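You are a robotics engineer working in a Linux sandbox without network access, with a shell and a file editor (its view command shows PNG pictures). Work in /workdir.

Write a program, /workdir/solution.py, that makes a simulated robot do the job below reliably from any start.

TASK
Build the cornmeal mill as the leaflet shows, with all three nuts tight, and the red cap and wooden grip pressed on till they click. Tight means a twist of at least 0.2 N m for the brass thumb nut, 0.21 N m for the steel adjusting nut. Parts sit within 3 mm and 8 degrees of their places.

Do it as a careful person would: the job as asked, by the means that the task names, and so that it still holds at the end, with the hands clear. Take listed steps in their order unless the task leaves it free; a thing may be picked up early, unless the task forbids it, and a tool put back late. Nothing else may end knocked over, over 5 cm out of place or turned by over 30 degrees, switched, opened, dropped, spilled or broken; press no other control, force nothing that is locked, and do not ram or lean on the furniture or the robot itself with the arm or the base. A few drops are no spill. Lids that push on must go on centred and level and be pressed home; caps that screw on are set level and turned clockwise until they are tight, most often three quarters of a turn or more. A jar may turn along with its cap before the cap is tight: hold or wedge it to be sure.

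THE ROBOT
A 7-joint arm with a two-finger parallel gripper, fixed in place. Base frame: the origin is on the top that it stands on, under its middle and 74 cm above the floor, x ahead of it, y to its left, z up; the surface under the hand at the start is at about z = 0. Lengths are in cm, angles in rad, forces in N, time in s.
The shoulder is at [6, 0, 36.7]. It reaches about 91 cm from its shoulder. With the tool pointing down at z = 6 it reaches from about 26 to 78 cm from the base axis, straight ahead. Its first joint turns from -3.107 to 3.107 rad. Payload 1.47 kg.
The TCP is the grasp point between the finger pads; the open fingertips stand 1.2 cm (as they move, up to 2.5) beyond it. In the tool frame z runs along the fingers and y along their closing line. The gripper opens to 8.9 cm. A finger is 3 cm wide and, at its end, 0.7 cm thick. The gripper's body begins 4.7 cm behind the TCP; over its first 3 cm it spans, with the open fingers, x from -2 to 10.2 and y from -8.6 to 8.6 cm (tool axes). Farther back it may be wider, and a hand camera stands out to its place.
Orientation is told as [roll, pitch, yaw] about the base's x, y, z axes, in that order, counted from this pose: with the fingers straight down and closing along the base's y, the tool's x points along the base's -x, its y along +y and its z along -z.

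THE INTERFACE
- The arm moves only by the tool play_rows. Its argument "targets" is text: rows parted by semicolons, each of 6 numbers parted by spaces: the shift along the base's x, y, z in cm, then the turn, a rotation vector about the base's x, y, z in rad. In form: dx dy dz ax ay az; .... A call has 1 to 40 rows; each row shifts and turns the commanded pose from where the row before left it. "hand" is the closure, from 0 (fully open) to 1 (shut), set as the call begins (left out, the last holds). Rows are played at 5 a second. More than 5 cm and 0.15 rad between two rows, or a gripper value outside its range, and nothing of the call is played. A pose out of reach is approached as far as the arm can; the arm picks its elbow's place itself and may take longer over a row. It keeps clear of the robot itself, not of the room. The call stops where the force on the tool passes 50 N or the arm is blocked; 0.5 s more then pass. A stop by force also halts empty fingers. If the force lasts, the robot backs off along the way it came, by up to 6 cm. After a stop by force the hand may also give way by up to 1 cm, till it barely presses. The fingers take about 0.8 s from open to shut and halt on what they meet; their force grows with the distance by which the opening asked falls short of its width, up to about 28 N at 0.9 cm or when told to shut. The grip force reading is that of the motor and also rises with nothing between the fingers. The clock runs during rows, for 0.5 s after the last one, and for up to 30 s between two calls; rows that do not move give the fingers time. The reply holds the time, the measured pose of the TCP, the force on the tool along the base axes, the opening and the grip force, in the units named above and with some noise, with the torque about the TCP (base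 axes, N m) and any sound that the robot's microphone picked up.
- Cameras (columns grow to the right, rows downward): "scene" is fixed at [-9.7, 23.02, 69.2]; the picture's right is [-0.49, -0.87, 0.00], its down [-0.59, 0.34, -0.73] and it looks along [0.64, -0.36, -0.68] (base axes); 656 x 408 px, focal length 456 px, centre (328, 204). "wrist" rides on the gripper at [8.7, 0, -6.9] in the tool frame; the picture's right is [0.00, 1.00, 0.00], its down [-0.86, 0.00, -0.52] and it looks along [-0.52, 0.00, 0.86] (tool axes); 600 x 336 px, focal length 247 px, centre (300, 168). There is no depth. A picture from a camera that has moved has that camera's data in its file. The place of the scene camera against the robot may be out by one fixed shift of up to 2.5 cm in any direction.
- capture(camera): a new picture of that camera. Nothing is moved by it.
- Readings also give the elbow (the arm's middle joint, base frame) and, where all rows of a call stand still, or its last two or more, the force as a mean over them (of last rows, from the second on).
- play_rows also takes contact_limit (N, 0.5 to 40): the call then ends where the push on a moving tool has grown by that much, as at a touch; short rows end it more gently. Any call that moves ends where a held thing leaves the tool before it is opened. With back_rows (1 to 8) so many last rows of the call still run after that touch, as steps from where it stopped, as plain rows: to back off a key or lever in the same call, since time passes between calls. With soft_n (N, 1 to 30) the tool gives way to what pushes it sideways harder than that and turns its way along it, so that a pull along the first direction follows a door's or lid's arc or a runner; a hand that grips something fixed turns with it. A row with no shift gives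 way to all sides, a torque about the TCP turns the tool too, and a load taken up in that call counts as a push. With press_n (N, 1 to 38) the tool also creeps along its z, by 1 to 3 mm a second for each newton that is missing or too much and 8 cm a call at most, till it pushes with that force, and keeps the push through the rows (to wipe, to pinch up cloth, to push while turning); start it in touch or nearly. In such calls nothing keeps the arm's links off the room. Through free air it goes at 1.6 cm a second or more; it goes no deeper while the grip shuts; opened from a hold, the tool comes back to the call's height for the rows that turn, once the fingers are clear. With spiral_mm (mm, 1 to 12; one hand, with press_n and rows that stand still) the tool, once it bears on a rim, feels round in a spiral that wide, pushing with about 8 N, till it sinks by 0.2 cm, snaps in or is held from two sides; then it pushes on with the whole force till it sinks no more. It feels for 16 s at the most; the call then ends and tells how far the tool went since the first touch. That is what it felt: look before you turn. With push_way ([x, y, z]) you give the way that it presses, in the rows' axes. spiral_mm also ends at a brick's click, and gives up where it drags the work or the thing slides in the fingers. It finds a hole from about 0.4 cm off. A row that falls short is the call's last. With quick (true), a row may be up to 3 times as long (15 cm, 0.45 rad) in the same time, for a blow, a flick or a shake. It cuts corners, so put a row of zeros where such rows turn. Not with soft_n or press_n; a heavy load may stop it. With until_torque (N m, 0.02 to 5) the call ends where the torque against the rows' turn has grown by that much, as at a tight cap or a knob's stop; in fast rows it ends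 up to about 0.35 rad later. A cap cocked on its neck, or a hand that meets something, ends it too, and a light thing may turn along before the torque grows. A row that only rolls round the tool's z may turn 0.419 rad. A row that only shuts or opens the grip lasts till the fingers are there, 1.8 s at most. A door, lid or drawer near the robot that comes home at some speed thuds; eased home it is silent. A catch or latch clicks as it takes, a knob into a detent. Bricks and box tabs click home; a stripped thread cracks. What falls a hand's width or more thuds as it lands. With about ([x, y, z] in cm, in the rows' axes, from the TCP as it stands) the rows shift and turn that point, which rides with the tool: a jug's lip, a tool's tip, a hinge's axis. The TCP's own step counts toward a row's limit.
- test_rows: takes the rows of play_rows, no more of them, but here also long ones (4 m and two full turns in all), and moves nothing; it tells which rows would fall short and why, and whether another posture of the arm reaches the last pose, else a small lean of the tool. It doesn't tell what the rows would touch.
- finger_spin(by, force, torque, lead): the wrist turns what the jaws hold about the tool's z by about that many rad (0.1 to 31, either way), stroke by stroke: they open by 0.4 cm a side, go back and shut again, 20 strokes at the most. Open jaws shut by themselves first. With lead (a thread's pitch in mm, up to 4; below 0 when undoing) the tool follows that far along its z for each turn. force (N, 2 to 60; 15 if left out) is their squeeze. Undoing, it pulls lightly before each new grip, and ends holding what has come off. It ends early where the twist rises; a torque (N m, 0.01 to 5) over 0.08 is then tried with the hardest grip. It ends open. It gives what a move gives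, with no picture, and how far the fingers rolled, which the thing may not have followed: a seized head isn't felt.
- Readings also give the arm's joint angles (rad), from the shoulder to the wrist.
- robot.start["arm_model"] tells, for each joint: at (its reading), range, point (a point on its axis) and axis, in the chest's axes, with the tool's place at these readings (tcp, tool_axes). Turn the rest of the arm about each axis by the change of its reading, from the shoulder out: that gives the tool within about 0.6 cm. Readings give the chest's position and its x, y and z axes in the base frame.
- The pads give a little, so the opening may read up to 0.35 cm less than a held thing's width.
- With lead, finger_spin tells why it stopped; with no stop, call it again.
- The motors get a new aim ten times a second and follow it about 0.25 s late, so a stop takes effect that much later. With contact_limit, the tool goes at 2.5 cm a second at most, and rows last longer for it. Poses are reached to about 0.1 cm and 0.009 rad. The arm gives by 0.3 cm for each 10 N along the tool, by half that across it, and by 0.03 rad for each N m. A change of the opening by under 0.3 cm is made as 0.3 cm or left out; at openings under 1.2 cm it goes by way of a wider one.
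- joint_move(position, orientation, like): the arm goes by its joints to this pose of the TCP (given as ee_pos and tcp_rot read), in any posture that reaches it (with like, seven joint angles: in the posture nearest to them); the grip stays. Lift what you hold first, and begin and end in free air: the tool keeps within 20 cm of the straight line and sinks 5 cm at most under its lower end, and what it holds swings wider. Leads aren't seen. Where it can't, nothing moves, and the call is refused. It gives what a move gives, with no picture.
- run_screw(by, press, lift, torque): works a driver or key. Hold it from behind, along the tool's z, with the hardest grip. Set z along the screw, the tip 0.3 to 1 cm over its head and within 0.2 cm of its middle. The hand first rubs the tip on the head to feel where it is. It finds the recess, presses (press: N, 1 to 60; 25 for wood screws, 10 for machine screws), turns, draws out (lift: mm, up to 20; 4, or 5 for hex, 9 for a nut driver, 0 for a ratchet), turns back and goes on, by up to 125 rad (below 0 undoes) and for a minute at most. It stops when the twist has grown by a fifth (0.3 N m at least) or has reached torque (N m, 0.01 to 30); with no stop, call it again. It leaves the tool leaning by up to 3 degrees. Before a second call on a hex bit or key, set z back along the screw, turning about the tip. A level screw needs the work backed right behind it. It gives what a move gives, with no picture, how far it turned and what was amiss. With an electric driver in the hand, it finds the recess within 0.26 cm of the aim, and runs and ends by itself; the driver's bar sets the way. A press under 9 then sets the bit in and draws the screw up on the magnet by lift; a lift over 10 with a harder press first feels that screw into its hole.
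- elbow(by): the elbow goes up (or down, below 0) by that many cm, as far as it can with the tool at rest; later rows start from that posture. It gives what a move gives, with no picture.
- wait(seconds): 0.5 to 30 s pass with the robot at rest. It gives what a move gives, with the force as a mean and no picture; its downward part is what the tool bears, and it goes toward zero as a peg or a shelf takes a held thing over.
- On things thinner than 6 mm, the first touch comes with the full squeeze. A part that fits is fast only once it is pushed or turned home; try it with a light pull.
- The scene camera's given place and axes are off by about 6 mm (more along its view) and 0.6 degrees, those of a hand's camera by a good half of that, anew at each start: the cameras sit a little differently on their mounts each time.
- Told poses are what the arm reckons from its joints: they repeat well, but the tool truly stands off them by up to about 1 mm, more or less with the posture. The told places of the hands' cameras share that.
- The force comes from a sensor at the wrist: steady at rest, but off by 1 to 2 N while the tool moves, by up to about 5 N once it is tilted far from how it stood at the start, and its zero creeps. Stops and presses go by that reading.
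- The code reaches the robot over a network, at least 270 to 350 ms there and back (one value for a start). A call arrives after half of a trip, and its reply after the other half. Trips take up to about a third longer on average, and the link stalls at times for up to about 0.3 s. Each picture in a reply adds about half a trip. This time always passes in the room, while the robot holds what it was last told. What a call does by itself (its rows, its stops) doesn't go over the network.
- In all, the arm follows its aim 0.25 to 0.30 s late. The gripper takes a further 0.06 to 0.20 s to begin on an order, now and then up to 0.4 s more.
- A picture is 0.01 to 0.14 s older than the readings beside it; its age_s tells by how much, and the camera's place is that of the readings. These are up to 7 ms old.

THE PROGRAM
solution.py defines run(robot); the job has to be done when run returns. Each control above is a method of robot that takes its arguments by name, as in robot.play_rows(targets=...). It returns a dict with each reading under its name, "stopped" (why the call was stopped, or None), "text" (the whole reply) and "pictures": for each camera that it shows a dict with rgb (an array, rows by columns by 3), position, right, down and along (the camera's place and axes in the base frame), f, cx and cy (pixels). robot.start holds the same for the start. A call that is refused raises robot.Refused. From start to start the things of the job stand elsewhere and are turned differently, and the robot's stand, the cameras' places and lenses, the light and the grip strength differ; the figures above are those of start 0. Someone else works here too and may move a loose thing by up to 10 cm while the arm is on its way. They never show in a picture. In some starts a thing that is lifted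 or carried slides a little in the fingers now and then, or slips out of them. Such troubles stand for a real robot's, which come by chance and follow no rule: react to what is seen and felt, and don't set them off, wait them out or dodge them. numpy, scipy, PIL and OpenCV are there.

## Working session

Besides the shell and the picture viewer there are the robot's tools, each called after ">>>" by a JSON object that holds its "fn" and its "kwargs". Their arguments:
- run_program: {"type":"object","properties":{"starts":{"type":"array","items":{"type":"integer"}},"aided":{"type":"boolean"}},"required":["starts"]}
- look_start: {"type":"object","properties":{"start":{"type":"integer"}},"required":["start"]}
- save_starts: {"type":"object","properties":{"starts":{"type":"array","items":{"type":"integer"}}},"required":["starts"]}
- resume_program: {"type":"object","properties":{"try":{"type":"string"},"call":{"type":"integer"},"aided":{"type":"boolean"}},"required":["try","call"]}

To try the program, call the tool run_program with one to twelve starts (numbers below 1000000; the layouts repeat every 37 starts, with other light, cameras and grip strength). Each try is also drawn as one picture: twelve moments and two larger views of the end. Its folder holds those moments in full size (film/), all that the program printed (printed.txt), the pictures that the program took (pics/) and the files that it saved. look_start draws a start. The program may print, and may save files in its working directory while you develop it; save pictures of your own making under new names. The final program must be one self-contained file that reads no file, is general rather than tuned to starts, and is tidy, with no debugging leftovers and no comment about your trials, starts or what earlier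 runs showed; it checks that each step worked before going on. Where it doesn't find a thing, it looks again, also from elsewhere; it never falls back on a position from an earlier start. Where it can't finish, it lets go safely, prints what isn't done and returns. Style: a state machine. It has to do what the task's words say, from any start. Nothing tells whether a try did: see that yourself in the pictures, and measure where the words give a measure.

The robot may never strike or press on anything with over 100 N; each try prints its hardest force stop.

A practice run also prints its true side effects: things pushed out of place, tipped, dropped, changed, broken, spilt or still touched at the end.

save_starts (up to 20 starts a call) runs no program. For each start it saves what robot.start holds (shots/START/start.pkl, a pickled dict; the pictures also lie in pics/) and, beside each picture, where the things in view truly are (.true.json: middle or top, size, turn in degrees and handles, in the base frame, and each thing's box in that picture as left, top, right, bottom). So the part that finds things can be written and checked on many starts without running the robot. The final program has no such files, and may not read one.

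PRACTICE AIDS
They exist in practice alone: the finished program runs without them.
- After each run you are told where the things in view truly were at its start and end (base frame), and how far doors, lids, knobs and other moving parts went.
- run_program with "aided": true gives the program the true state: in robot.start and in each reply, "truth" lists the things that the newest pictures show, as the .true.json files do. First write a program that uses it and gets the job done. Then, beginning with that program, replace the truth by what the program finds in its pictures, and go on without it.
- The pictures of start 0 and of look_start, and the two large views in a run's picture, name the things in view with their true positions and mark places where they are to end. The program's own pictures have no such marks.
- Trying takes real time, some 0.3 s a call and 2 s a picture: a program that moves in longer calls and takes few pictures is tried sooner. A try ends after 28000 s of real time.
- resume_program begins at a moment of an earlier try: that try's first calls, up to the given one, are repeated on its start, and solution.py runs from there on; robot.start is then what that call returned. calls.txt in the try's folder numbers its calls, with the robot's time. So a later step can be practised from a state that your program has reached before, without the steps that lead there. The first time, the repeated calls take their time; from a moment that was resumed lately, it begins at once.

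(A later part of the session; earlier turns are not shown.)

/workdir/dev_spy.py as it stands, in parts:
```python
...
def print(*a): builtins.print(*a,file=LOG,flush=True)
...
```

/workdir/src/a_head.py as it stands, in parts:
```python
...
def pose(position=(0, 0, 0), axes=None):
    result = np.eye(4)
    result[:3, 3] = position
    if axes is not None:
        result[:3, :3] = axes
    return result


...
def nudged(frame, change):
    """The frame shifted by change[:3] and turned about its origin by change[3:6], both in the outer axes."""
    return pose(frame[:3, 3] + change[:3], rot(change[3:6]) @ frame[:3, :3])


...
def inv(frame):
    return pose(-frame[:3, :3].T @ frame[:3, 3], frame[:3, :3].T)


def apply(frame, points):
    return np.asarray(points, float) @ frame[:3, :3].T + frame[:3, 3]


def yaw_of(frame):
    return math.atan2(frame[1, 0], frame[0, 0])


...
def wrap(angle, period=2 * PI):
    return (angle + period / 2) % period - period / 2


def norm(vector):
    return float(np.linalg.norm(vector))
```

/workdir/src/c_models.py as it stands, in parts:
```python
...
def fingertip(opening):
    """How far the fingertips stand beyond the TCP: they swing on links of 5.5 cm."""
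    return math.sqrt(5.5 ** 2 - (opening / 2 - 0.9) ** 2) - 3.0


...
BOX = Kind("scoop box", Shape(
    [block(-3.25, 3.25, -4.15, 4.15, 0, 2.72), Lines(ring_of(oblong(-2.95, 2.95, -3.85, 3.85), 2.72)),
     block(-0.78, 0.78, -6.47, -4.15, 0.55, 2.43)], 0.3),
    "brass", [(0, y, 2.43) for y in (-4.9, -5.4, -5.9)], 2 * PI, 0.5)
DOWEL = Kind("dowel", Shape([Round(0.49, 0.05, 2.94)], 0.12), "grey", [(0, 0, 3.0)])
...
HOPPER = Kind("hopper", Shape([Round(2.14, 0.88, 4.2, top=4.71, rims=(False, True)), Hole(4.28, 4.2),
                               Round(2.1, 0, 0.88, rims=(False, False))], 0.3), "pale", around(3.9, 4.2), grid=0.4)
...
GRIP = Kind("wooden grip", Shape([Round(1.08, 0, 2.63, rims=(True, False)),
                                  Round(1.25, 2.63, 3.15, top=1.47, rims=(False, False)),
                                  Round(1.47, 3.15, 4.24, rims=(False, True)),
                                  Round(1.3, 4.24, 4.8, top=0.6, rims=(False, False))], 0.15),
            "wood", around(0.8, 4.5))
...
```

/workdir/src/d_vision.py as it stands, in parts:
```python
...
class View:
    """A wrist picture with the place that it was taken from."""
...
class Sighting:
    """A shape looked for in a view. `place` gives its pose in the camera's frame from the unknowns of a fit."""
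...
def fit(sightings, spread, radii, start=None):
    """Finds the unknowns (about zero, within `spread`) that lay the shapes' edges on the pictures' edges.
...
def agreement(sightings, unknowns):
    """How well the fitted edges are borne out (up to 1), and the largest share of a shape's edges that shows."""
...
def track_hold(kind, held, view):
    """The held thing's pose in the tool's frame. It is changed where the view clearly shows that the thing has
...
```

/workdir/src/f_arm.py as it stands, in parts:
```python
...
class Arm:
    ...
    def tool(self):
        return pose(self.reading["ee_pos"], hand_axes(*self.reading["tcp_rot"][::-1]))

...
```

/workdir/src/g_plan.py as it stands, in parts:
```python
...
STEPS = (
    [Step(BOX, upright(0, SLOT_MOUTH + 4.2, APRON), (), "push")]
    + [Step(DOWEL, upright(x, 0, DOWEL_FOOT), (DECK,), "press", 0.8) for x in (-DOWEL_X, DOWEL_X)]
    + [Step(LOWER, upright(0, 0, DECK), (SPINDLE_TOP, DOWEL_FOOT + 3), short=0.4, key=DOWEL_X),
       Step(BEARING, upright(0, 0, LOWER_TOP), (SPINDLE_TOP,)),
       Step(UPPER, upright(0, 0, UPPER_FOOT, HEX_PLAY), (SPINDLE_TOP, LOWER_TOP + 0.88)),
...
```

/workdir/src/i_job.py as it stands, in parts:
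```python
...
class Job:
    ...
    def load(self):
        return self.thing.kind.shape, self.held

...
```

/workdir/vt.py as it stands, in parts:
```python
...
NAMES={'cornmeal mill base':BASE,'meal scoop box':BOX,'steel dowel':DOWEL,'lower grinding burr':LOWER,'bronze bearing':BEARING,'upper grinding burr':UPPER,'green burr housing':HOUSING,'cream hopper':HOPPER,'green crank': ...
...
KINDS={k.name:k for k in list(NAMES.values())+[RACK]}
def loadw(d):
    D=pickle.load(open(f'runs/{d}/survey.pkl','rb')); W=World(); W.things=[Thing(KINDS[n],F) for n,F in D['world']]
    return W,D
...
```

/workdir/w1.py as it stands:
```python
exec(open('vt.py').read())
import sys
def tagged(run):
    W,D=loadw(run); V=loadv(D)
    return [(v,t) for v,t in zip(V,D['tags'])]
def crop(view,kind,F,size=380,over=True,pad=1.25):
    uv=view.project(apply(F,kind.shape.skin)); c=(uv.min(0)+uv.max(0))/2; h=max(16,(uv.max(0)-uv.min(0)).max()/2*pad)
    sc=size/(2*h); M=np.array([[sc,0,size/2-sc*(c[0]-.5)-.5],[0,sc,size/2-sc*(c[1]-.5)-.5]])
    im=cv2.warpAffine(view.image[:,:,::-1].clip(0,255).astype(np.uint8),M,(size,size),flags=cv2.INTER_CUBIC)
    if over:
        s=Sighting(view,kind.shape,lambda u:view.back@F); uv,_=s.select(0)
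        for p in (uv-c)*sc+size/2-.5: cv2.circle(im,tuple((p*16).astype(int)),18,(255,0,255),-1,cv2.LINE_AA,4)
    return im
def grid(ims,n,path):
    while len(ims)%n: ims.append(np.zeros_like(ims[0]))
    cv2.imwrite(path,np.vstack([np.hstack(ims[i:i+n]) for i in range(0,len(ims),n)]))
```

View /workdir/v.png

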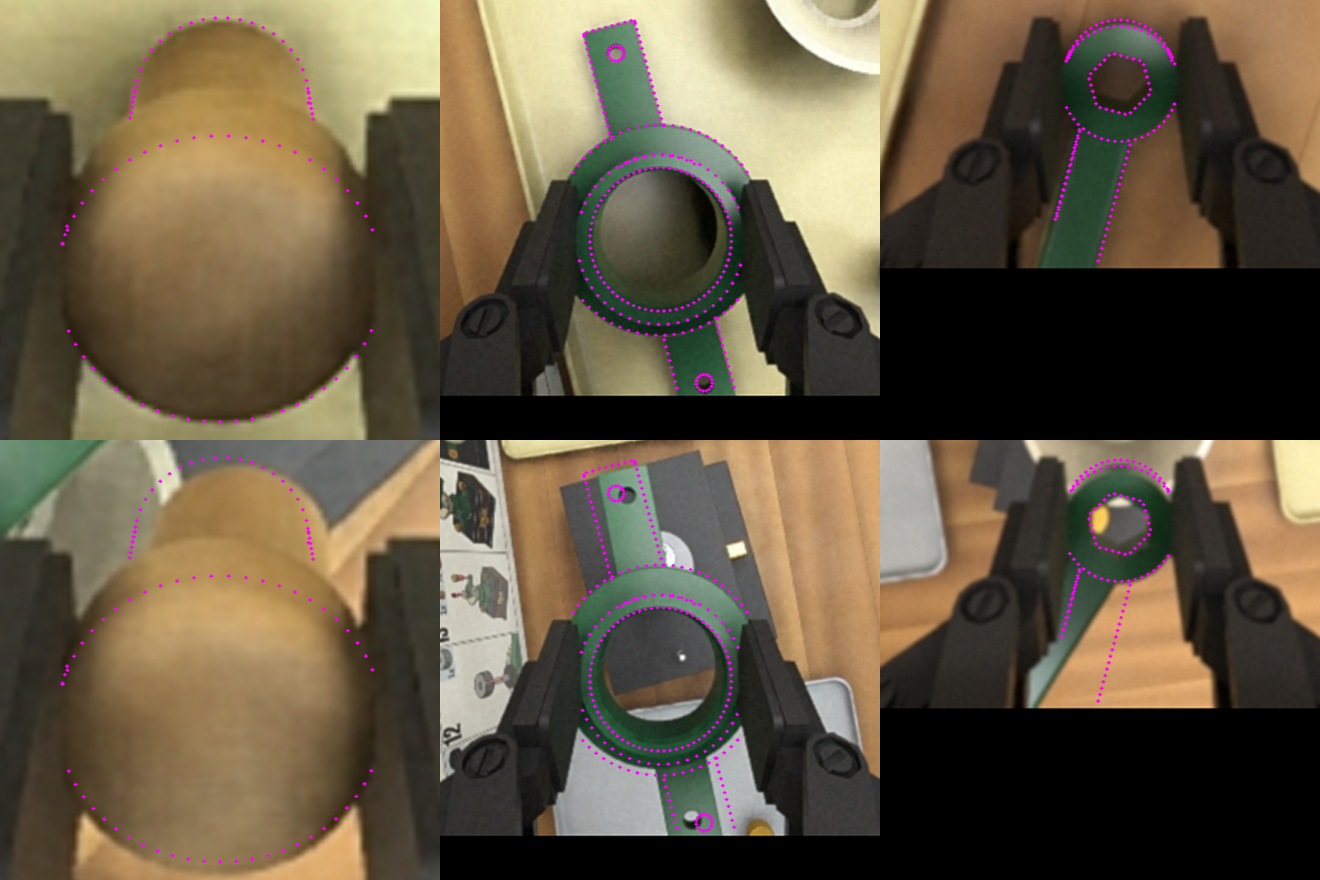

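```bash
cd /workdir && export OMP_NUM_THREADS=1 OPENBLAS_NUM_THREADS=1 && cat > y4.py <<'E'
exec(open('w1.py').read())
out=[]
for run in '038_start5 038_start6 038_start7 045_start0 045_start2 045_start4 045_start8 045_start9 045_start16'.split():
    W,D=loadw(run); last=None
    for (p,o),t in zip(D['pics'],D['tags']):
        if t['state'] in('aim','slide','park') and t['held'] is not None:
            kind=STEPS[t['done']].kind
            out.append(dict(run=run,n=t['n'],kind=kind.name,pic=p,o=o,cor=D['cor'],held=t['held'],grasp=t['grasp'],truth=[x for x in t['truth'] if NAMES.get(x['name']) is kind]))
pickle.dump(out,open('holds.pkl','wb')); print(len(out))
E
python3 y4.py; cat > y5.py <<'E'
exec(open('w1.py').read())
import collections
H=pickle.load(open('holds.pkl','rb'))
SL={('045_start9',938),('045_start8',321),('045_start4',666)}
def spot_of(kind,held,view):
    tip=np.array([0,0,fingertip(view.opening)-0.6])
    local=apply(inv(held),tip)
    if kind not in (BOX,HOPPER): local[:2]=0
    return apply(held,local)
def track2(kind,held,view,P):
    pivot,mount=pose(spot_of(kind,held,view)),view.back@view.tool
    down=-view.tool[2,:3]*(1,0,1); across=np.array([0,1.,0]); ahead=np.cross(down,across)
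    def slipped(slide,aside,pitch,roll,yaw):
        return nudged(pivot,np.r_[slide*down+aside*ahead,pitch*across+roll*ahead+yaw*down])@inv(pivot)@held
    def tried(start,spread,radii):
        s=[Sighting(view,kind.shape,lambda u:mount@slipped(*(u+start)))]
        u=fit(s,spread,radii); v=u+start
        return agreement(s,u)[0]-P['pen']*norm(v[2:])-P['pen2']*abs(v[1]),slipped(*v),v
    yaw=P['yaw'] if kind.period else 1e-5
    steady=tried((0,)*5,(.03,.03,.003,.003,yaw/15),(1.5,1.5))[0]
    starts=[(s,0,0,0,0) for s in (0,.3,.6,.9,1.2)]+[(0,0,t,0,0) for t in P['pitches'] if kind is not DOWEL]
    starts+=[(s,0,0,0,t) for t in (-.08,.08) for s in (0,.6) if kind.period]
    a,best,v=max((tried(s,(.2,P['aside'],P['pitch'],P['roll'],yaw),P['radii']) for s in starts),key=lambda r:r[0])
    return (best if a>steady+P['gain'] else held),steady,a,v
def errs(kind,view,A,B):
    A,B=view.tool@A,view.tool@B
    return norm((A-B)[:2,3]),abs(A[2,3]-B[2,3]),math.degrees(math.acos(min(1,A[:3,2]@B[:3,2]))),abs(math.degrees(wrap(yaw_of(A)-yaw_of(B)))) if kind.period else 0
def main(P,old=False):
    rng=np.random.default_rng(1); R=collections.defaultdict(list); false=[]
    for h in H:
        kind=KINDS[h['kind']]; view=View(h['pic'],h['o'],h['cor']); held=h['held']
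        r,s,a,v=track2(kind,held,view,P)
        if r is not held:
            if P.get('v'): print(h['run'],h['n'],kind.name,round(s,2),round(a,2),v)
            continue
        if s<0.25: continue
        pivot=pose(spot_of(kind,held,view)); down=-view.tool[2,:3]*(1,0,1); ac=np.array([0,1.,0]); ah=np.cross(down,ac)
        for k in range(2):
            v=[rng.uniform(0,min(.8,kind.height*.4)),rng.normal()*.03,rng.normal()*.03,rng.normal()*(.05 if kind is GRIP else .01),rng.uniform(-.09,.09)*bool(kind.period and kind is not BOX)]
            M=nudged(pivot,np.r_[v[0]*down+v[1]*ah,v[2]*ac+v[3]*ah+v[4]*down])@inv(pivot)
            prior=inv(M)@held
            r=track_hold(kind,prior,view) if old else track2(kind,prior,view,P)[0]
            R[kind.name].append(errs(kind,view,r,held)+errs(kind,view,prior,held))
    for k,e in R.items():
        e=np.array(e); print(f'{k:14s} n{len(e):2d} mean',e.mean(0)[:4].round(2),'max',e.max(0)[:4].round(2),' before',e.mean(0)[4:].round(2))
P=dict(pen=.3,pen2=.1,yaw=.04,pitches=(-.12,.12),aside=.05,pitch=.02,roll=.02,radii=(5,3,2,1.5),gain=.1)
if __name__=='__main__':
    P.update(eval(sys.argv[1])); 
    if P.get('old'):
        import builtins; print=lambda *a:None if a[0]=='track' else builtins.print(*a)
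    main(P,P.get('old'))
E
(time python3 y5.py "dict(v=1)") > o1.txt 2>&1 & python3 y5.py "dict(old=1)" > o2.txt 2>&1; wait; cat o1.txt o2.txt
```

```text
138
038_start5 164 dowel 0.14 0.3 [ 1.453 -0.013  0.004  0.001  0.   ]
045_start2 165 dowel 0.17 0.36 [-0.148  0.007  0.005  0.004  0.   ]
045_start8 159 dowel 0.19 0.31 [-0.089  0.002  0.005  0.    -0.   ]
045_start8 321 housing 0.19 0.72 [ 0.554  0.002 -0.012  0.004  0.064]
045_start8 712 crank 0.66 0.78 [-0.095 -0.086 -0.006 -0.003 -0.002]
045_start9 631 hopper 0.13 0.69 [ 1.157 -0.019  0.029  0.007 -0.   ]
045_start9 938 wooden grip 0.28 0.51 [-0.116  0.044 -0.002  0.053 -0.   ]
045_start16 156 dowel 0.21 0.36 [-0.113  0.     0.007 -0.012 -0.   ]
045_start16 675 hopper 0.19 0.69 [ 0.347 -0.016 -0.013  0.018  0.   ]
045_start16 707 crank 0.5 0.68 [-0.1   -0.051  0.001 -0.005 -0.055]
045_start16 811 adjusting nut 0.31 0.69 [ 0.198 -0.032 -0.001 -0.002 -0.   ]
scoop box      n18 mean [0.06 0.13 1.12 0.34] max [0.2  0.24 2.32 1.73]  before [0.03 0.45 1.17 0.  ]
dowel          n24 mean [0.06 0.06 1.32 0.  ] max [0.13 0.21 3.9  0.  ]  before [0.06 0.46 1.34 0.  ]
lower burr     n18 mean [0.04 0.09 1.39 1.14] max [0.1  0.28 3.99 3.47]  before [0.04 0.37 1.56 2.42]
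bearing        n18 mean [0.04 0.17 1.31 0.  ] max [0.11 0.34 2.5  0.  ]  before [0.04 0.17 1.31 0.  ]
upper burr     n18 mean [0.06 0.16 0.61 2.31] max [0.15 0.41 1.24 5.84]  before [0.14 0.45 1.33 2.68]
housing        n16 mean [0.04 0.05 0.34 0.15] max [0.18 0.1  1.57 0.79]  before [0.12 0.31 1.26 2.3 ]
thumb nut      n42 mean [0.03 0.07 1.15 0.  ] max [0.11 0.22 3.92 0.  ]  before [0.04 0.34 1.62 0.  ]
hopper         n14 mean [0.11 0.08 0.68 0.  ] max [0.21 0.16 1.56 0.  ]  before [0.18 0.17 0.83 0.  ]
crank          n12 mean [0.04 0.04 1.41 1.09] max [0.14 0.12 6.6  2.9 ]  before [0.03 0.49 1.23 2.72]
spacer         n16 mean [0.04 0.07 1.31 0.  ] max [0.09 0.26 2.72 0.  ]  before [0.04 0.19 1.61 0.  ]
adjusting nut  n22 mean [0.02 0.05 0.9  0.  ] max [0.09 0.21 2.82 0.  ]  before [0.03 0.25 1.32 0.  ]
wooden grip    n14 mean [0.09 0.03 1.84 0.  ] max [0.18 0.12 3.32 0.  ]  before [0.13 0.33 3.02 0.  ]
red cap        n14 mean [0.04 0.1  2.46 0.  ] max [0.09 0.23 6.84 0.  ]  before [0.03 0.32 1.57 0.  ]

real	1m13.740s
user	0m50.409s
sys	0m0.346s
scoop box      n18 mean [0.03 0.13 1.22 0.  ] max [0.06 0.24 2.34 0.01]  before [0.03 0.45 1.17 0.  ]
dowel          n24 mean [0.06 0.06 1.33 0.  ] max [0.13 0.21 3.82 0.  ]  before [0.06 0.46 1.34 0.  ]
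lower burr     n18 mean [0.04 0.11 1.3  2.42] max [0.07 0.41 2.6  5.04]  before [0.04 0.37 1.56 2.42]
bearing        n18 mean [0.04 0.17 1.31 0.  ] max [0.11 0.34 2.5  0.  ]  before [0.04 0.17 1.31 0.  ]
upper burr     n18 mean [0.09 0.28 0.9  2.67] max [0.15 0.61 1.32 4.81]  before [0.14 0.45 1.33 2.68]
housing        n16 mean [0.11 0.14 1.08 2.3 ] max [0.25 0.55 2.62 5.05]  before [0.12 0.31 1.26 2.3 ]
thumb nut      n42 mean [0.04 0.07 1.25 0.  ] max [0.11 0.22 3.92 0.  ]  before [0.04 0.34 1.62 0.  ]
hopper         n14 mean [0.14 0.09 0.81 0.  ] max [0.35 0.31 1.7  0.  ]  before [0.18 0.17 0.83 0.  ]
crank          n12 mean [0.06 0.13 2.29 2.72] max [0.19 0.66 8.48 4.38]  before [0.03 0.49 1.23 2.72]
spacer         n16 mean [0.04 0.07 1.42 0.  ] max [0.09 0.26 2.95 0.  ]  before [0.04 0.19 1.61 0.  ]
adjusting nut  n22 mean [0.02 0.05 0.99 0.  ] max [0.09 0.21 2.82 0.  ]  before [0.03 0.25 1.32 0.  ]
wooden grip    n14 mean [0.13 0.04 2.87 0.  ] max [0.26 0.15 5.61 0.  ]  before [0.13 0.33 3.02 0.  ]
red cap        n14 mean [0.03 0.09 1.65 0.  ] max [0.07 0.23 4.13 0.  ]  before [0.03 0.32 1.57 0.  ]
```

```bash
cd /workdir && cat src/b_solids.py; cat t7.py
```

```text
# ---------------------------------------------------------------- solids and their edges

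def line_samples(a, b, step):
    a, b = np.asarray(a, float), np.asarray(b, float)
    count = max(1, int(norm(b - a) / step + 0.37))
    points = a + (np.arange(count)[:, None] + 0.5) / count * (b - a)
    return points, np.tile((b - a) / norm(b - a), (count, 1))


def circle_samples(radius, z, at, step):
    count = max(14, min(72, int(2 * PI * radius / step + 0.37)))
    angle = (np.arange(count) + 0.5) * 2 * PI / count
    cos, sin, zero = np.cos(angle), np.sin(angle), np.zeros(count)
    return np.c_[at[0] + radius * cos, at[1] + radius * sin, zero + z], np.c_[-sin, cos, zero]


def ring_of(corners, z):
    points = [(*corner, z) for corner in corners]
    return list(zip(points, points[1:] + points[:1]))


def oblong(x0, x1, y0, y1):
    return [(x0, y0), (x1, y0), (x1, y1), (x0, y1)]


def hexagon(radius):
    return [(radius * math.cos(PI / 6 + k * PI / 3), radius * math.sin(PI / 6 + k * PI / 3)) for k in range(6)]


class Lines:
    """Straight edges without a body."""
    planes = None

    def __init__(self, segments):
        self.segments = segments

    def edges(self, eye, step):
        return [line_samples(a, b, step) for a, b in self.segments]


class Hole:
    """The rim of a round hole."""
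    planes = None

    def __init__(self, radius, z, at=(0, 0)):
        self.radius, self.z, self.at = radius, z, at

    def edges(self, eye, step):
        return [circle_samples(self.radius, self.z, self.at, step / 2)]


class Hull(Lines):
    """The convex body on some corners; only the given segments count as its visible edges."""

    def __init__(self, corners, segments=()):
        super().__init__(segments)
        corners = np.asarray(corners, float)
        hull = ConvexHull(corners)
        faces, first = np.unique(hull.equations.round(5), axis=0, return_index=True)
        self.planes = hull.equations[first] * [1, 1, 1, -1]
        on_face = np.abs(corners @ faces[:, :3].T + faces[:, 3]) < 2e-3
        self.frame = [(corners[i], corners[j]) for i in hull.vertices for j in hull.vertices
                      if i < j and np.sum(on_face[i] & on_face[j]) > 1]
        self.corners = corners[hull.vertices]

    def skin(self, step):
        return np.vstack([self.corners, self.corners.mean(0)] + [line_samples(a, b, step)[0] for a, b in self.frame])


class Round:
    """An upright cylinder or cone; `rims` tells whether its lower and its upper rim show as edges."""

    def __init__(self, radius, z0, z1, top=None, at=(0, 0), rims=(True, True)):
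        self.r0, self.r1 = radius, radius if top is None else top
        self.z0, self.z1, self.at, self.rims = z0, z1, np.asarray(at, float), rims
        self.slope = (self.r1 - self.r0) / (z1 - z0)
        angle = np.arange(20) * PI / 10
        normals = np.c_[np.cos(angle), np.sin(angle), np.full(20, -self.slope)]
        offsets = normals[:, :2] @ self.at + 0.985 * self.r0 - self.slope * z0
        sides = np.c_[normals, offsets] / math.hypot(1, self.slope)
        self.planes = np.vstack([sides, [0, 0, 1, z1], [0, 0, -1, -z0]])

    def side(self, angle, step):
        way = np.array([math.cos(angle), math.sin(angle)])
        return line_samples([*(self.at + self.r0 * way), self.z0], [*(self.at + self.r1 * way), self.z1], step)

    def edges(self, eye, step):
        found = [circle_samples(r, z, self.at, step)
                 for r, z, shown in zip((self.r0, self.r1), (self.z0, self.z1), self.rims) if shown]
        away = eye[:2] - self.at
        ratio = (self.r0 + self.slope * (eye[2] - self.z0)) / max(norm(away), 1e-6)
        if abs(ratio) < 0.97:
            found += [self.side(math.atan2(away[1], away[0]) + sign * math.acos(ratio), step) for sign in (-1, 1)]
        return found

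    def skin(self, step):
        return np.vstack([circle_samples(self.r0, self.z0, self.at, step)[0],
                          circle_samples(self.r1, self.z1, self.at, step)[0], [*self.at, (self.z0 + self.z1) / 2]]
                         + [self.side(k * PI / 3, step)[0] for k in range(6)])


def prism(corners, z0, z1, shown=True):
    segments = ring_of(corners, z0) + ring_of(corners, z1) + [((*c, z0), (*c, z1)) for c in corners]
    return Hull([(*c, z) for c in corners for z in (z0, z1)], segments if shown else ())


def block(x0, x1, y0, y1, z0, z1, shown=True):
    return prism(oblong(x0, x1, y0, y1), z0, z1, shown)


class Shape:
    """Solids and bodiless edges that make up one rigid thing. `step` is the spacing of its edge samples."""

    def __init__(self, pieces, step=0.2):
        self.pieces, self.step = pieces, step
        self.solids = [piece for piece in pieces if piece.planes is not None]
        self.skin = np.vstack([solid.skin(max(0.5, step)) for solid in self.solids] or [np.zeros((1, 3))])
        self.low, self.high = self.skin.min(0), self.skin.max(0)
        self.middle, self.radius = (self.low + self.high) / 2, norm(self.high - self.low) / 2

    def hides(self, points, eye, grow=-0.02):
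        """Which of the points the shape hides from the eye (all in its own frame)."""
        result = np.zeros(len(points), bool)
        rays = points - eye
        share = np.clip(rays @ (self.middle - eye) / (np.sum(rays * rays, 1) + 1e-9), 0, 1)
        if np.all(np.linalg.norm(eye + share[:, None] * rays - self.middle, axis=1) > self.radius + 0.2):
            return result
        for solid in self.solids:
            normals, offsets = solid.planes[:, :3], solid.planes[:, 3] + grow
            start = points @ normals.T - offsets
            change = normals @ eye - offsets - start
            change[np.abs(change) < 1e-9] = 1e-9
            crossing = -start / change
            enter = np.where(change < 0, crossing, 0).max(1)
            leave = np.where(change > 0, crossing, 1).min(1)
            result |= np.maximum(enter, 0) < np.minimum(leave, 0.88)
        return result

    def edges(self, eye, step=None):
        """Points on the edges that the eye sees, and the edges' directions there."""
        found = [edge for piece in self.pieces for edge in piece.edges(eye, step or self.step)]
        points, tangents = np.vstack([e[0] for e in found]), np.vstack([e[1] for e in found])
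        seen = ~self.hides(points, eye)
        return points[seen], tangents[seen]

    def distance(self, points, cap=3.0):
        """About how near the nearest of the points comes, up to `cap`; below zero if one is inside."""
        points = points[np.all((points > self.low - cap) & (points < self.high + cap), axis=1)]
        if not len(points):
            return cap
        return min(cap, *(float((points @ s.planes[:, :3].T - s.planes[:, 3]).max(1).min()) for s in self.solids))


from vt import *
def desc(p,F):
    T=F@p.grasp.frame; q=K.solve(T); q2=K.solve(p.poses[-1]@p.grasp.frame)
    return '%.1f'%(math.asin(T[2,0]))
for d in sys.argv[1:]:
    W,D=loadw(d); K=Kinematics(D['start']); P=Planner(Pilot(None,K,W)); base=W.first(BASE).frame
    tr=[tframe(t) for t in D['truth'] if 'adjusting' in t['name']][0]; W.first(STEEL_NUT).frame=tr
    rack=W.first(RACK); W.things=[t for t in W.things if t.kind is not DOWEL]+[Thing(DOWEL,rack.frame@upright(x,0,.3)) for x in (-2.5,2.5)]
    out=[]
    for st in STEPS:
        t0=time.time(); th=[t for t in W.all(st.kind) if not t.fitted][0]
        p=P.to_seat(th,th.frame,st); s=''
        if p is None:
            p=P.parking(th,st)
            if p: s='PARK(%s at %s) '%(desc(p,th.frame),p.poses[-1][:2,3].round()); th.frame=p.poses[-1]; p=P.to_seat(th,th.frame,st)
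        if s or not p or time.time()-t0>8: out.append('%s %s%s %.0fs'%(st.kind.name[:9],s,desc(p,th.frame) if p else 'NONE',time.time()-t0))
        th.frame=base@st.seat; th.fitted=True
    print(d,' | '.join(out),flush=True)
```

```bash
cd /workdir && wc -l src/* && cat build.sh ed.py && cat src/a_head.py src/d_vision.py
```

```text
    74 src/a_head.py
   153 src/b_solids.py
   175 src/c_models.py
   318 src/d_vision.py
    93 src/e_world.py
   305 src/f_arm.py
   290 src/g_plan.py
   157 src/h_scout.py
   537 src/i_job.py
  2102 total
#!/bin/bash
# usage: build.sh final | build.sh "dict(until=3,resume='...')" [experiment.py]
cd /workdir
if [ "$1" = final ]; then cat src/[a-i]_*.py | grep -v '#D$' > solution.py
else (echo "import os; os.environ['OPENBLAS_NUM_THREADS']=os.environ['OMP_NUM_THREADS']='1'"; cat src/[a-i]_*.py dev_spy.py dev_tail.py $2; echo "DEV=${1:-dict()}") > solution.py; fi
python3 -m py_compile solution.py
def sub(f,a,b):
    f='/workdir/src/'+[n for n in __import__('os').listdir('/workdir/src') if n.startswith(f)][0]
    s=open(f).read(); assert s.count(a)==1,(f,s.count(a),a); open(f,'w').write(s.replace(a,b))
def between(f,a,b,new):
    """replace from the start of a up to (not including) b"""
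    f='/workdir/src/'+[n for n in __import__('os').listdir('/workdir/src') if n.startswith(f)][0]
    s=open(f).read(); assert s.count(a)==1,(f,s.count(a),a); i=s.index(a); j=len(s) if b is None else s.index(b,i+1); open(f,'w').write(s[:i]+new+s[j:])
"""Builds the cornmeal mill of the leaflet. Lengths are in cm, angles in rad, forces in N."""
import contextlib
import functools
import itertools
import math

import cv2
import numpy as np
from scipy.spatial import ConvexHull
from scipy.spatial.transform import Rotation

PI = math.pi
UP = np.array([0.0, 0.0, 1.0])


# ---------------------------------------------------------------- poses (4 x 4 matrices)

def rot(vector):
    return cv2.Rodrigues(np.asarray(vector, float))[0]


def rotvec(matrix):
    return Rotation.from_matrix(matrix).as_rotvec()


def pose(position=(0, 0, 0), axes=None):
    result = np.eye(4)
    result[:3, 3] = position
    if axes is not None:
        result[:3, :3] = axes
    return result


def upright(x=0.0, y=0.0, z=0.0, yaw=0.0):
    return pose((x, y, z), rot((0, 0, yaw)))


def shifted(frame, shift):
    return pose(frame[:3, 3] + shift, frame[:3, :3])


def nudged(frame, change):
    """The frame shifted by change[:3] and turned about its origin by change[3:6], both in the outer axes."""
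    return pose(frame[:3, 3] + change[:3], rot(change[3:6]) @ frame[:3, :3])


def change_to(frame, target):
    return np.r_[target[:3, 3] - frame[:3, 3], rotvec(target[:3, :3] @ frame[:3, :3].T)]


def inv(frame):
    return pose(-frame[:3, :3].T @ frame[:3, 3], frame[:3, :3].T)


def apply(frame, points):
    return np.asarray(points, float) @ frame[:3, :3].T + frame[:3, 3]


def yaw_of(frame):
    return math.atan2(frame[1, 0], frame[0, 0])


def lean_of(frame):
    return math.acos(min(1.0, max(-1.0, frame[2, 2])))


def wrap(angle, period=2 * PI):
    return (angle + period / 2) % period - period / 2


def norm(vector):
    return float(np.linalg.norm(vector))


# ---------------------------------------------------------------- seeing

# colour name: (hue from, hue to in degrees, least saturation, most saturation, most brightness)
COLOURS = {
    "dark": (0, 360, 0.0, 0.42, 0.62), "grey": (0, 360, 0.0, 0.24, 1.0), "pale": (0, 360, 0.0, 0.36, 1.0),
    "lemon": (40, 80, 0.14, 0.62, 1.0), "wood": (12, 50, 0.2, 0.75, 1.0), "brass": (33, 64, 0.3, 1.0, 1.0),
    "bronze": (8, 50, 0.4, 1.0, 1.0), "green": (85, 185, 0.15, 1.0, 1.0), "red": (335, 375, 0.35, 1.0, 1.0),
}


def sample(image, uv, method=cv2.INTER_LINEAR):
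    """The image's values at pixel places of any shape (..., 2)."""
    flat = (uv.reshape(-1, 2) - 0.5).astype(np.float32)
    padded = np.concatenate([flat, np.zeros((-len(flat) % 512, 2), np.float32)]).reshape(-1, 512, 2)
    values = cv2.remap(image, padded, None, method, borderMode=cv2.BORDER_REPLICATE)
    return values.reshape(-1, *image.shape[2:])[:len(flat)].reshape(*uv.shape[:-1], *image.shape[2:])


class View:
    """A wrist picture with the place that it was taken from."""

    def __init__(self, picture, opening, correction):
        axes = Rotation.from_matrix(np.array([picture[key] for key in ("right", "down", "along")], float).T)
        self.told = pose(picture["position"], axes.as_matrix())
        self.tool = self.told @ inv(CAMERA_MOUNT)
        self.focal, self.centre = picture["f"], np.array([picture["cx"], picture["cy"]])
        self.lens = np.array([[self.focal, 0, picture["cx"]], [0, self.focal, picture["cy"]], [0, 0, 1.0]])
        self.correct(correction)
        self.image = cv2.GaussianBlur(np.asarray(picture["rgb"], np.float32), (0, 0), 0.6)
        self.size = np.array(self.image.shape[1::-1])
        self.opening = round(opening, 1)
        self.exact_opening = opening
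        self.screens = [(pads(self.opening), self.tool), (hand(self.opening), self.tool)]
        self.cache = {}

    def correct(self, correction):
        """Takes the camera to stand off its told place by `correction`."""
        self.camera = self.told @ correction
        self.back = inv(self.camera)

    def pixels(self, in_camera):
        return in_camera[..., :2] / np.maximum(in_camera[..., 2:], 0.5) * self.focal + self.centre

    def project(self, points, shift=(0, 0, 0)):
        """The pixels of points (n x 3) that are shifted by `shift`; those behind the camera come out mirrored."""
        matrix = self.lens @ self.back[:3]
        matrix[:, 3] += matrix[:, :3] @ shift
        return cv2.perspectiveTransform(points[None], matrix)[0]

    def shows(self, points, screens=()):
        """Which of the points are in the picture and not hidden."""
        shown = self.inside(self.project(points)) & (apply(self.back, points)[:, 2] > 2)
        shown[shown] = ~self.screened(points[shown], screens)
        return shown

    def inside(self, uv, margin=3):
        return np.all((uv > margin) & (uv < self.size - margin), axis=-1)

    def scale(self, point):
        """Pixels to the centimetre at a point."""
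        return self.focal / max(1.0, apply(self.back, point)[2])

    def screened(self, points, things=()):
        """Which points the hand or one of the things hides."""
        result = np.zeros(len(points), bool)
        if not len(points):
            return result
        for grow, screens in ((0.12, self.screens), (0.0, [(thing.kind.shape, thing.frame) for thing in things])):
            for shape, frame in screens:
                back = inv(frame)
                result |= shape.hides(apply(back, points), apply(back, self.camera[:3, 3]), grow - 0.03)
        return result

    def colour(self, name):
        """Per pixel: 1 for the colour, 0 for another, and 0.5 on the hand or in a glare."""
        if name not in self.cache:
            hue, saturation, value = cv2.split(cv2.cvtColor(self.image / 255, cv2.COLOR_RGB2HSV))
            first, last, least, most, brightest = COLOURS[name]
            least = np.where(value > 0.97, 0.3 * least, least)
            mask = (((hue - first) % 360 <= last - first) & (saturation >= least) & (saturation <= most)
                    & (value <= brightest)).astype(np.float32)
            mask[self.hand_mask() | (value > 0.97) & (saturation < least)] = 0.5
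            mask[[0, -1]] = mask[:, [0, -1]] = 0.5
            self.cache[name] = mask
        return self.cache[name]

    def hand_mask(self):
        if "hand" not in self.cache:
            mask = np.zeros(self.image.shape[:2], np.uint8)
            for shape, frame in self.screens:
                for solid in shape.solids:
                    points = apply(self.back @ frame, solid.skin(1.0))
                    if np.sum(points[:, 2] > 2) > 2:
                        outline = cv2.convexHull(self.pixels(points[points[:, 2] > 2]).astype(np.int32))
                        cv2.fillConvexPoly(mask, outline, 1)
            self.cache["hand"] = cv2.dilate(mask, np.ones((7, 7), np.uint8)) > 0
        return self.cache["hand"]

    def directions(self, blur):
        """Per pixel: the doubled angle of the edge direction as a vector, of length near 1 on a clear edge."""
        if blur not in self.cache:
            du, dv = (cv2.Sobel(self.image, cv2.CV_32F, *order, scale=1 / 8) for order in ((1, 0), (0, 1)))
            uu, vv, uv = (cv2.GaussianBlur(np.sum(a * b, 2), (0, 0), blur) for a, b in ((du, du), (dv, dv), (du, dv)))
            floor = (1.5 + 0.022 * cv2.GaussianBlur(self.image.mean(2), (0, 0), 2)) ** 2
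            field = np.dstack([vv - uu, -2 * uv]) / (uu + vv + floor)[..., None]
            field[self.hand_mask()] = 0
            field[[0, -1]] = field[:, [0, -1]] = 0
            self.cache[blur] = field
        return self.cache[blur]

    def edge_support(self, uv, along, blur):
        """How well the picture's edges agree with edges through `uv` in the directions `along`: -1 to 1."""
        field = sample(self.directions(blur), uv)
        du, dv = along[..., 0], along[..., 1]
        return (field[..., 0] * (du * du - dv * dv) + field[..., 1] * 2 * du * dv) / (du * du + dv * dv + 1e-12)

    def nearest_edges(self, uv, normals, radius):
        """For each place: how far along its normal the best edge lies, and how clear it is (0 to 1)."""
        steps = np.arange(-radius - 1, radius + 1.01, 0.5)
        across = np.c_[-normals[:, 1], normals[:, 0]]
        places = uv[:, None] + steps[None, :, None] * normals[:, None]
        profile = sum(sample(self.image, places + k * across[:, None], cv2.INTER_CUBIC) for k in (-1, 0, 1)) / 3
        slope = np.linalg.norm(profile[:, 2:] - profile[:, :-2], axis=2)
        steps, inner = steps[2:-2], slope[:, 1:-1]
        merit = np.where((inner >= slope[:, :-2]) & (inner >= slope[:, 2:]),
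                         inner * np.exp(-(steps / radius) ** 2), 0)
        rows, best = np.arange(len(uv)), merit.argmax(1)
        before, peak, after = slope[rows, best], slope[rows, best + 1], slope[rows, best + 2]
        bend = np.minimum(before - 2 * peak + after, -1e-6)
        offset = steps[best] + np.clip(0.25 * (before - after) / bend, -0.3, 0.3)
        clear = np.clip(peak / (6 + 0.1 * profile.mean((1, 2))), 0, 1)
        return offset, np.where(merit.max(1) > 0, clear, 0)


class Sighting:
    """A shape looked for in a view. `place` gives its pose in the camera's frame from the unknowns of a fit."""

    def __init__(self, view, shape, place, screens=(), bare=False):
        self.view, self.shape, self.place, self.screens, self.bare = view, shape, place, screens, bare

    def select(self, unknowns):
        """Chooses the edge points that show, and returns their pixels and directions."""
        view, in_camera = self.view, self.place(unknowns)
        step = max(self.shape.step, 1.5 * apply(in_camera, self.shape.middle)[2] / view.focal)
        points, tangents = self.shape.edges(inv(in_camera)[:3, 3], step)
        uv = view.pixels(apply(in_camera, points))
        along = view.pixels(apply(in_camera, points + 0.01 * tangents)) - uv
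        shown = view.inside(uv) & (apply(in_camera, points)[:, 2] > 2)
        if not self.bare:
            shown[shown] = ~view.screened(apply(view.camera @ in_camera, points[shown]), self.screens)
        self.points, self.share = points[shown], float(shown.mean())
        return uv[shown], along[shown] / (np.linalg.norm(along[shown], axis=1)[:, None] + 1e-12)


def fit(sightings, spread, radii, start=None):
    """Finds the unknowns (about zero, within `spread`) that lay the shapes' edges on the pictures' edges.
    Each round looks for the edges within the next of the `radii` (pixels)."""
    spread = np.asarray(spread, float)
    unknowns = np.zeros(len(spread)) if start is None else np.array(start, float)
    for radius in radii:
        errors, slopes, weights = [], [], []
        for sighting in sightings:
            uv, along = sighting.select(unknowns)
            if len(uv) < 6:
                continue
            normals = np.c_[along[:, 1], -along[:, 0]]
            offset, clear = sighting.view.nearest_edges(uv, normals, radius)
            moved = [sighting.view.pixels(apply(sighting.place(unknowns + 1e-4 * nudge), sighting.points))
                     for nudge in np.eye(len(spread))]
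            slopes.append(np.stack([np.sum((m - uv) * normals, 1) for m in moved], 1) * 1e4)
            errors.append(-offset)
            weights.append(clear ** 2)
        if not errors:
            break
        errors, slopes, weights = np.concatenate(errors), np.vstack(slopes), np.concatenate(weights)
        prior, change = 2.0 / spread ** 2, np.zeros(len(spread))
        for _ in range(8):
            robust = weights / (1 + ((errors + slopes @ change) / max(0.5, radius / 4)) ** 2)
            change = -np.linalg.solve(slopes.T @ (slopes * robust[:, None]) + np.diag(prior),
                                      slopes.T @ (robust * errors) + prior * unknowns)
        unknowns += change
    return unknowns


def agreement(sightings, unknowns):
    """How well the fitted edges are borne out (up to 1), and the largest share of a shape's edges that shows."""
    support = [np.zeros(4)]
    for sighting in sightings:
        uv, along = sighting.select(unknowns)
        if len(uv):
            support.append(sighting.view.edge_support(uv, along, 0.6))
    return float(np.concatenate(support).mean()), max(sighting.share for sighting in sightings)


def locate(kind, guess, views, screens=(), shift=0.5, turn=0.1, rise=1e-4, lean=1e-5, radii=(5, 3, 2, 1.5)):
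    """Fits a thing's pose near a guess. Returns the pose, the agreement and the share of it that shows."""
    sightings = [Sighting(view, kind.shape, lambda u, back=view.back: back @ nudged(guess, u), screens)
                 for view in views]
    unknowns = fit(sightings, (shift, shift, rise, lean, lean, turn if kind.period else 1e-5), radii)
    return (nudged(guess, unknowns), *agreement(sightings, unknowns))


def colour_share(kind, frame, views, screens=()):
    """The share of a thing's visible probes that has its colour."""
    probes, hits = apply(frame, kind.probes + [0, 0, 0.05]), [np.full(1, 0.5)]
    for view in views:
        uv = view.project(probes)[view.shows(probes, screens)]
        if len(uv):
            hits.append(sample(view.colour(kind.colour), uv))
    return float(np.concatenate(hits).mean())


def merits(kind, view, places, yaws):
    """How much the view suggests the kind standing at each of the places (n x 3), for each of the yaws."""
    result = np.zeros((len(yaws), len(places)), np.float32)
    middles = apply(view.back, places + kind.shape.middle * UP)
    seen = np.flatnonzero(view.inside(view.pixels(middles), -30) & (middles[:, 2] > 5))
    places, blur = places.astype(np.float32), 1.0 if kind.grid < 0.35 else 2.0 if kind.grid < 0.9 else 3.5
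    result[:, seen] = -0.25
    for row, yaw in zip(result, yaws):
        axes, index, spots = rot((0, 0, yaw)), seen, places[seen]
        misses, support = np.zeros((2, len(seen)), np.float32)
        for count, probe in enumerate(kind.probes @ axes.T, 1):
            if len(index):
                misses += 1 - sample(view.colour(kind.colour), view.project(spots, probe), cv2.INTER_NEAREST)
            if len(index) and count > 0.5 * len(kind.probes):
                keep = np.flatnonzero(misses <= 0.5 * len(kind.probes))
                index, spots, misses, support = index[keep], spots[keep], misses[keep], support[keep]
        for count, (point, tangent) in enumerate(zip(*(part @ axes.T for part in kind.outline)), 1):
            if len(index):
                uv = view.project(spots, point)
                support += view.edge_support(uv, view.project(spots, point + 0.1 * tangent) - uv, blur)
            if len(index) and count % 8 == 0:
                keep = np.flatnonzero(support > 0.1 * count)
                index, spots, misses, support = index[keep], spots[keep], misses[keep], support[keep]
        row[index] = support / len(kind.outline[0]) - 0.3 * misses / len(kind.probes)
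    return result


def proposals(kind, views, places, count):
    """The poses among the places at which the views together suggest the kind most, best first."""
    reach = np.linalg.norm(kind.outline[0][:, :2], axis=1).max()
    turns = 1 if kind.period < 1.1 else int(kind.period * reach / (1.6 * kind.grid)) + 1
    yaws = np.arange(turns) * kind.period / turns
    most, total, votes = np.zeros((3, turns, len(places)), np.float32)
    for view in views:
        merit = merits(kind, view, places, yaws)
        most, total, votes = np.maximum(most, merit), total + merit, votes + (merit != 0)
    merit = (most + total / (1 + votes)).ravel()
    hopeful, best = np.flatnonzero(merit > 0.15), []
    for k in hopeful[np.argsort(-merit[hopeful])[:60 * count]]:
        yaw, place = yaws[k // len(places)], places[k % len(places)]
        if len(best) < count and all(norm(place - frame[:3, 3]) > 3 * kind.grid + 0.3
                                     or abs(wrap(yaw - yaw_of(frame), kind.period or 1)) > 0.4 for frame in best):
            best.append(upright(*place, yaw))
    return best


def best_views(kind, frame, views, screens, count):
    """The views that show most of a thing."""
    points = apply(frame, kind.outline[0][:12])
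    ranked = sorted(((view.shows(points, screens).sum() * view.scale(frame[:3, 3]), view) for view in views),
                    key=lambda entry: -entry[0])
    return [view for value, view in ranked[:count] if value > 0]


def calibrate(base, views):
    """Fits the base's pose and the camera's true place on the hand to views from all sides."""
    def correction(u):
        return pose(u[6:9], rot(u[9:12]))

    sightings = [Sighting(view, BASE.shape, lambda u, told=view.told: inv(told @ correction(u)) @ nudged(base, u))
                 for view in views]
    spread = (1, 1, 0.03, 3e-4, 3e-4, 0.05, 0.4, 0.4, 0.6, 0.01, 0.01, 0.01)
    unknowns = fit(sightings, spread, (7, 5, 3, 2))
    sightings += [Sighting(view, finger_edges(view.exact_opening), lambda u: inv(CAMERA_MOUNT @ correction(u)),
                           bare=True) for view in views]
    unknowns = fit(sightings, spread, (3, 2, 1.5, 1.5), unknowns)
    return nudged(base, unknowns), correction(unknowns), agreement(sightings[:len(views)], unknowns)[0]


def measure_hold(thing, grasp, before, after, screens):
    """A thing's pose in the tool's frame, from a view before the fingers closed on it and one after, with the
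    agreement of the latter. In closing they draw it into their middle, and turn the box parallel to them."""
    def held(u):
        frame, middle = inv(after.tool) @ nudged(thing.frame, u), grasp.frame[:3, 3]
        place = apply(frame, middle) * (1, 0, 1)
        return pose(place) @ inv(grasp.frame) if thing.kind is BOX else shifted(frame, place - apply(frame, middle))

    sightings = [Sighting(before, thing.kind.shape, lambda u: before.back @ nudged(thing.frame, u), screens),
                 Sighting(after, thing.kind.shape, lambda u: after.back @ after.tool @ held(u), screens)]
    shift = 0.03 if thing.kind is DOWEL else 0.15
    unknowns = fit(sightings, (shift, shift, 0.01, 1e-5, 1e-5, 0.05 if thing.kind.period else 1e-5), (3, 2, 1.5))
    return held(unknowns), agreement(sightings[1:], unknowns)[0]


def track_hold(kind, held, view):
    """The held thing's pose in the tool's frame. It is changed where the view clearly shows that the thing has
    slid or turned between the pads."""
    pivot, mount = pose((0, 0, fingertip(view.opening) - 0.7)), view.back @ view.tool
    down = -view.tool[2, :3] * (1, 0, 1)

    def slipped(slide, aside, turn):
        return nudged(pivot, np.r_[slide * down + aside * np.cross(down, (0, 1, 0)), 0, turn, 0]) @ inv(pivot) @ held

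    def tried(start, spread, radii):
        sightings = [Sighting(view, kind.shape, lambda u: mount @ slipped(*(u + start)))]
        unknowns = fit(sightings, spread, radii)
        return agreement(sightings, unknowns)[0] - 0.06 * bool(start[2]), slipped(*(unknowns + start))

    steady = tried((0, 0, 0), (0.03, 0.03, 0.003), (1.5, 1.5))[0]
    starts = [(slide, 0, 0) for slide in (0, 0.3, 0.6, 0.9, 1.2)]
    starts += [(0, 0, turn) for turn in (-0.3, -0.15, 0.15, 0.3) if kind is not DOWEL]
    agreed, best = max((tried(start, (0.2, 0.05, 0.02), (4, 3, 2, 1.5)) for start in starts), key=lambda r: r[0])
    print('track', round(steady, 2), round(agreed, 2), change_to(held, best)[[0, 2, 4]])  #D
    return best if agreed > steady + 0.12 else held
```

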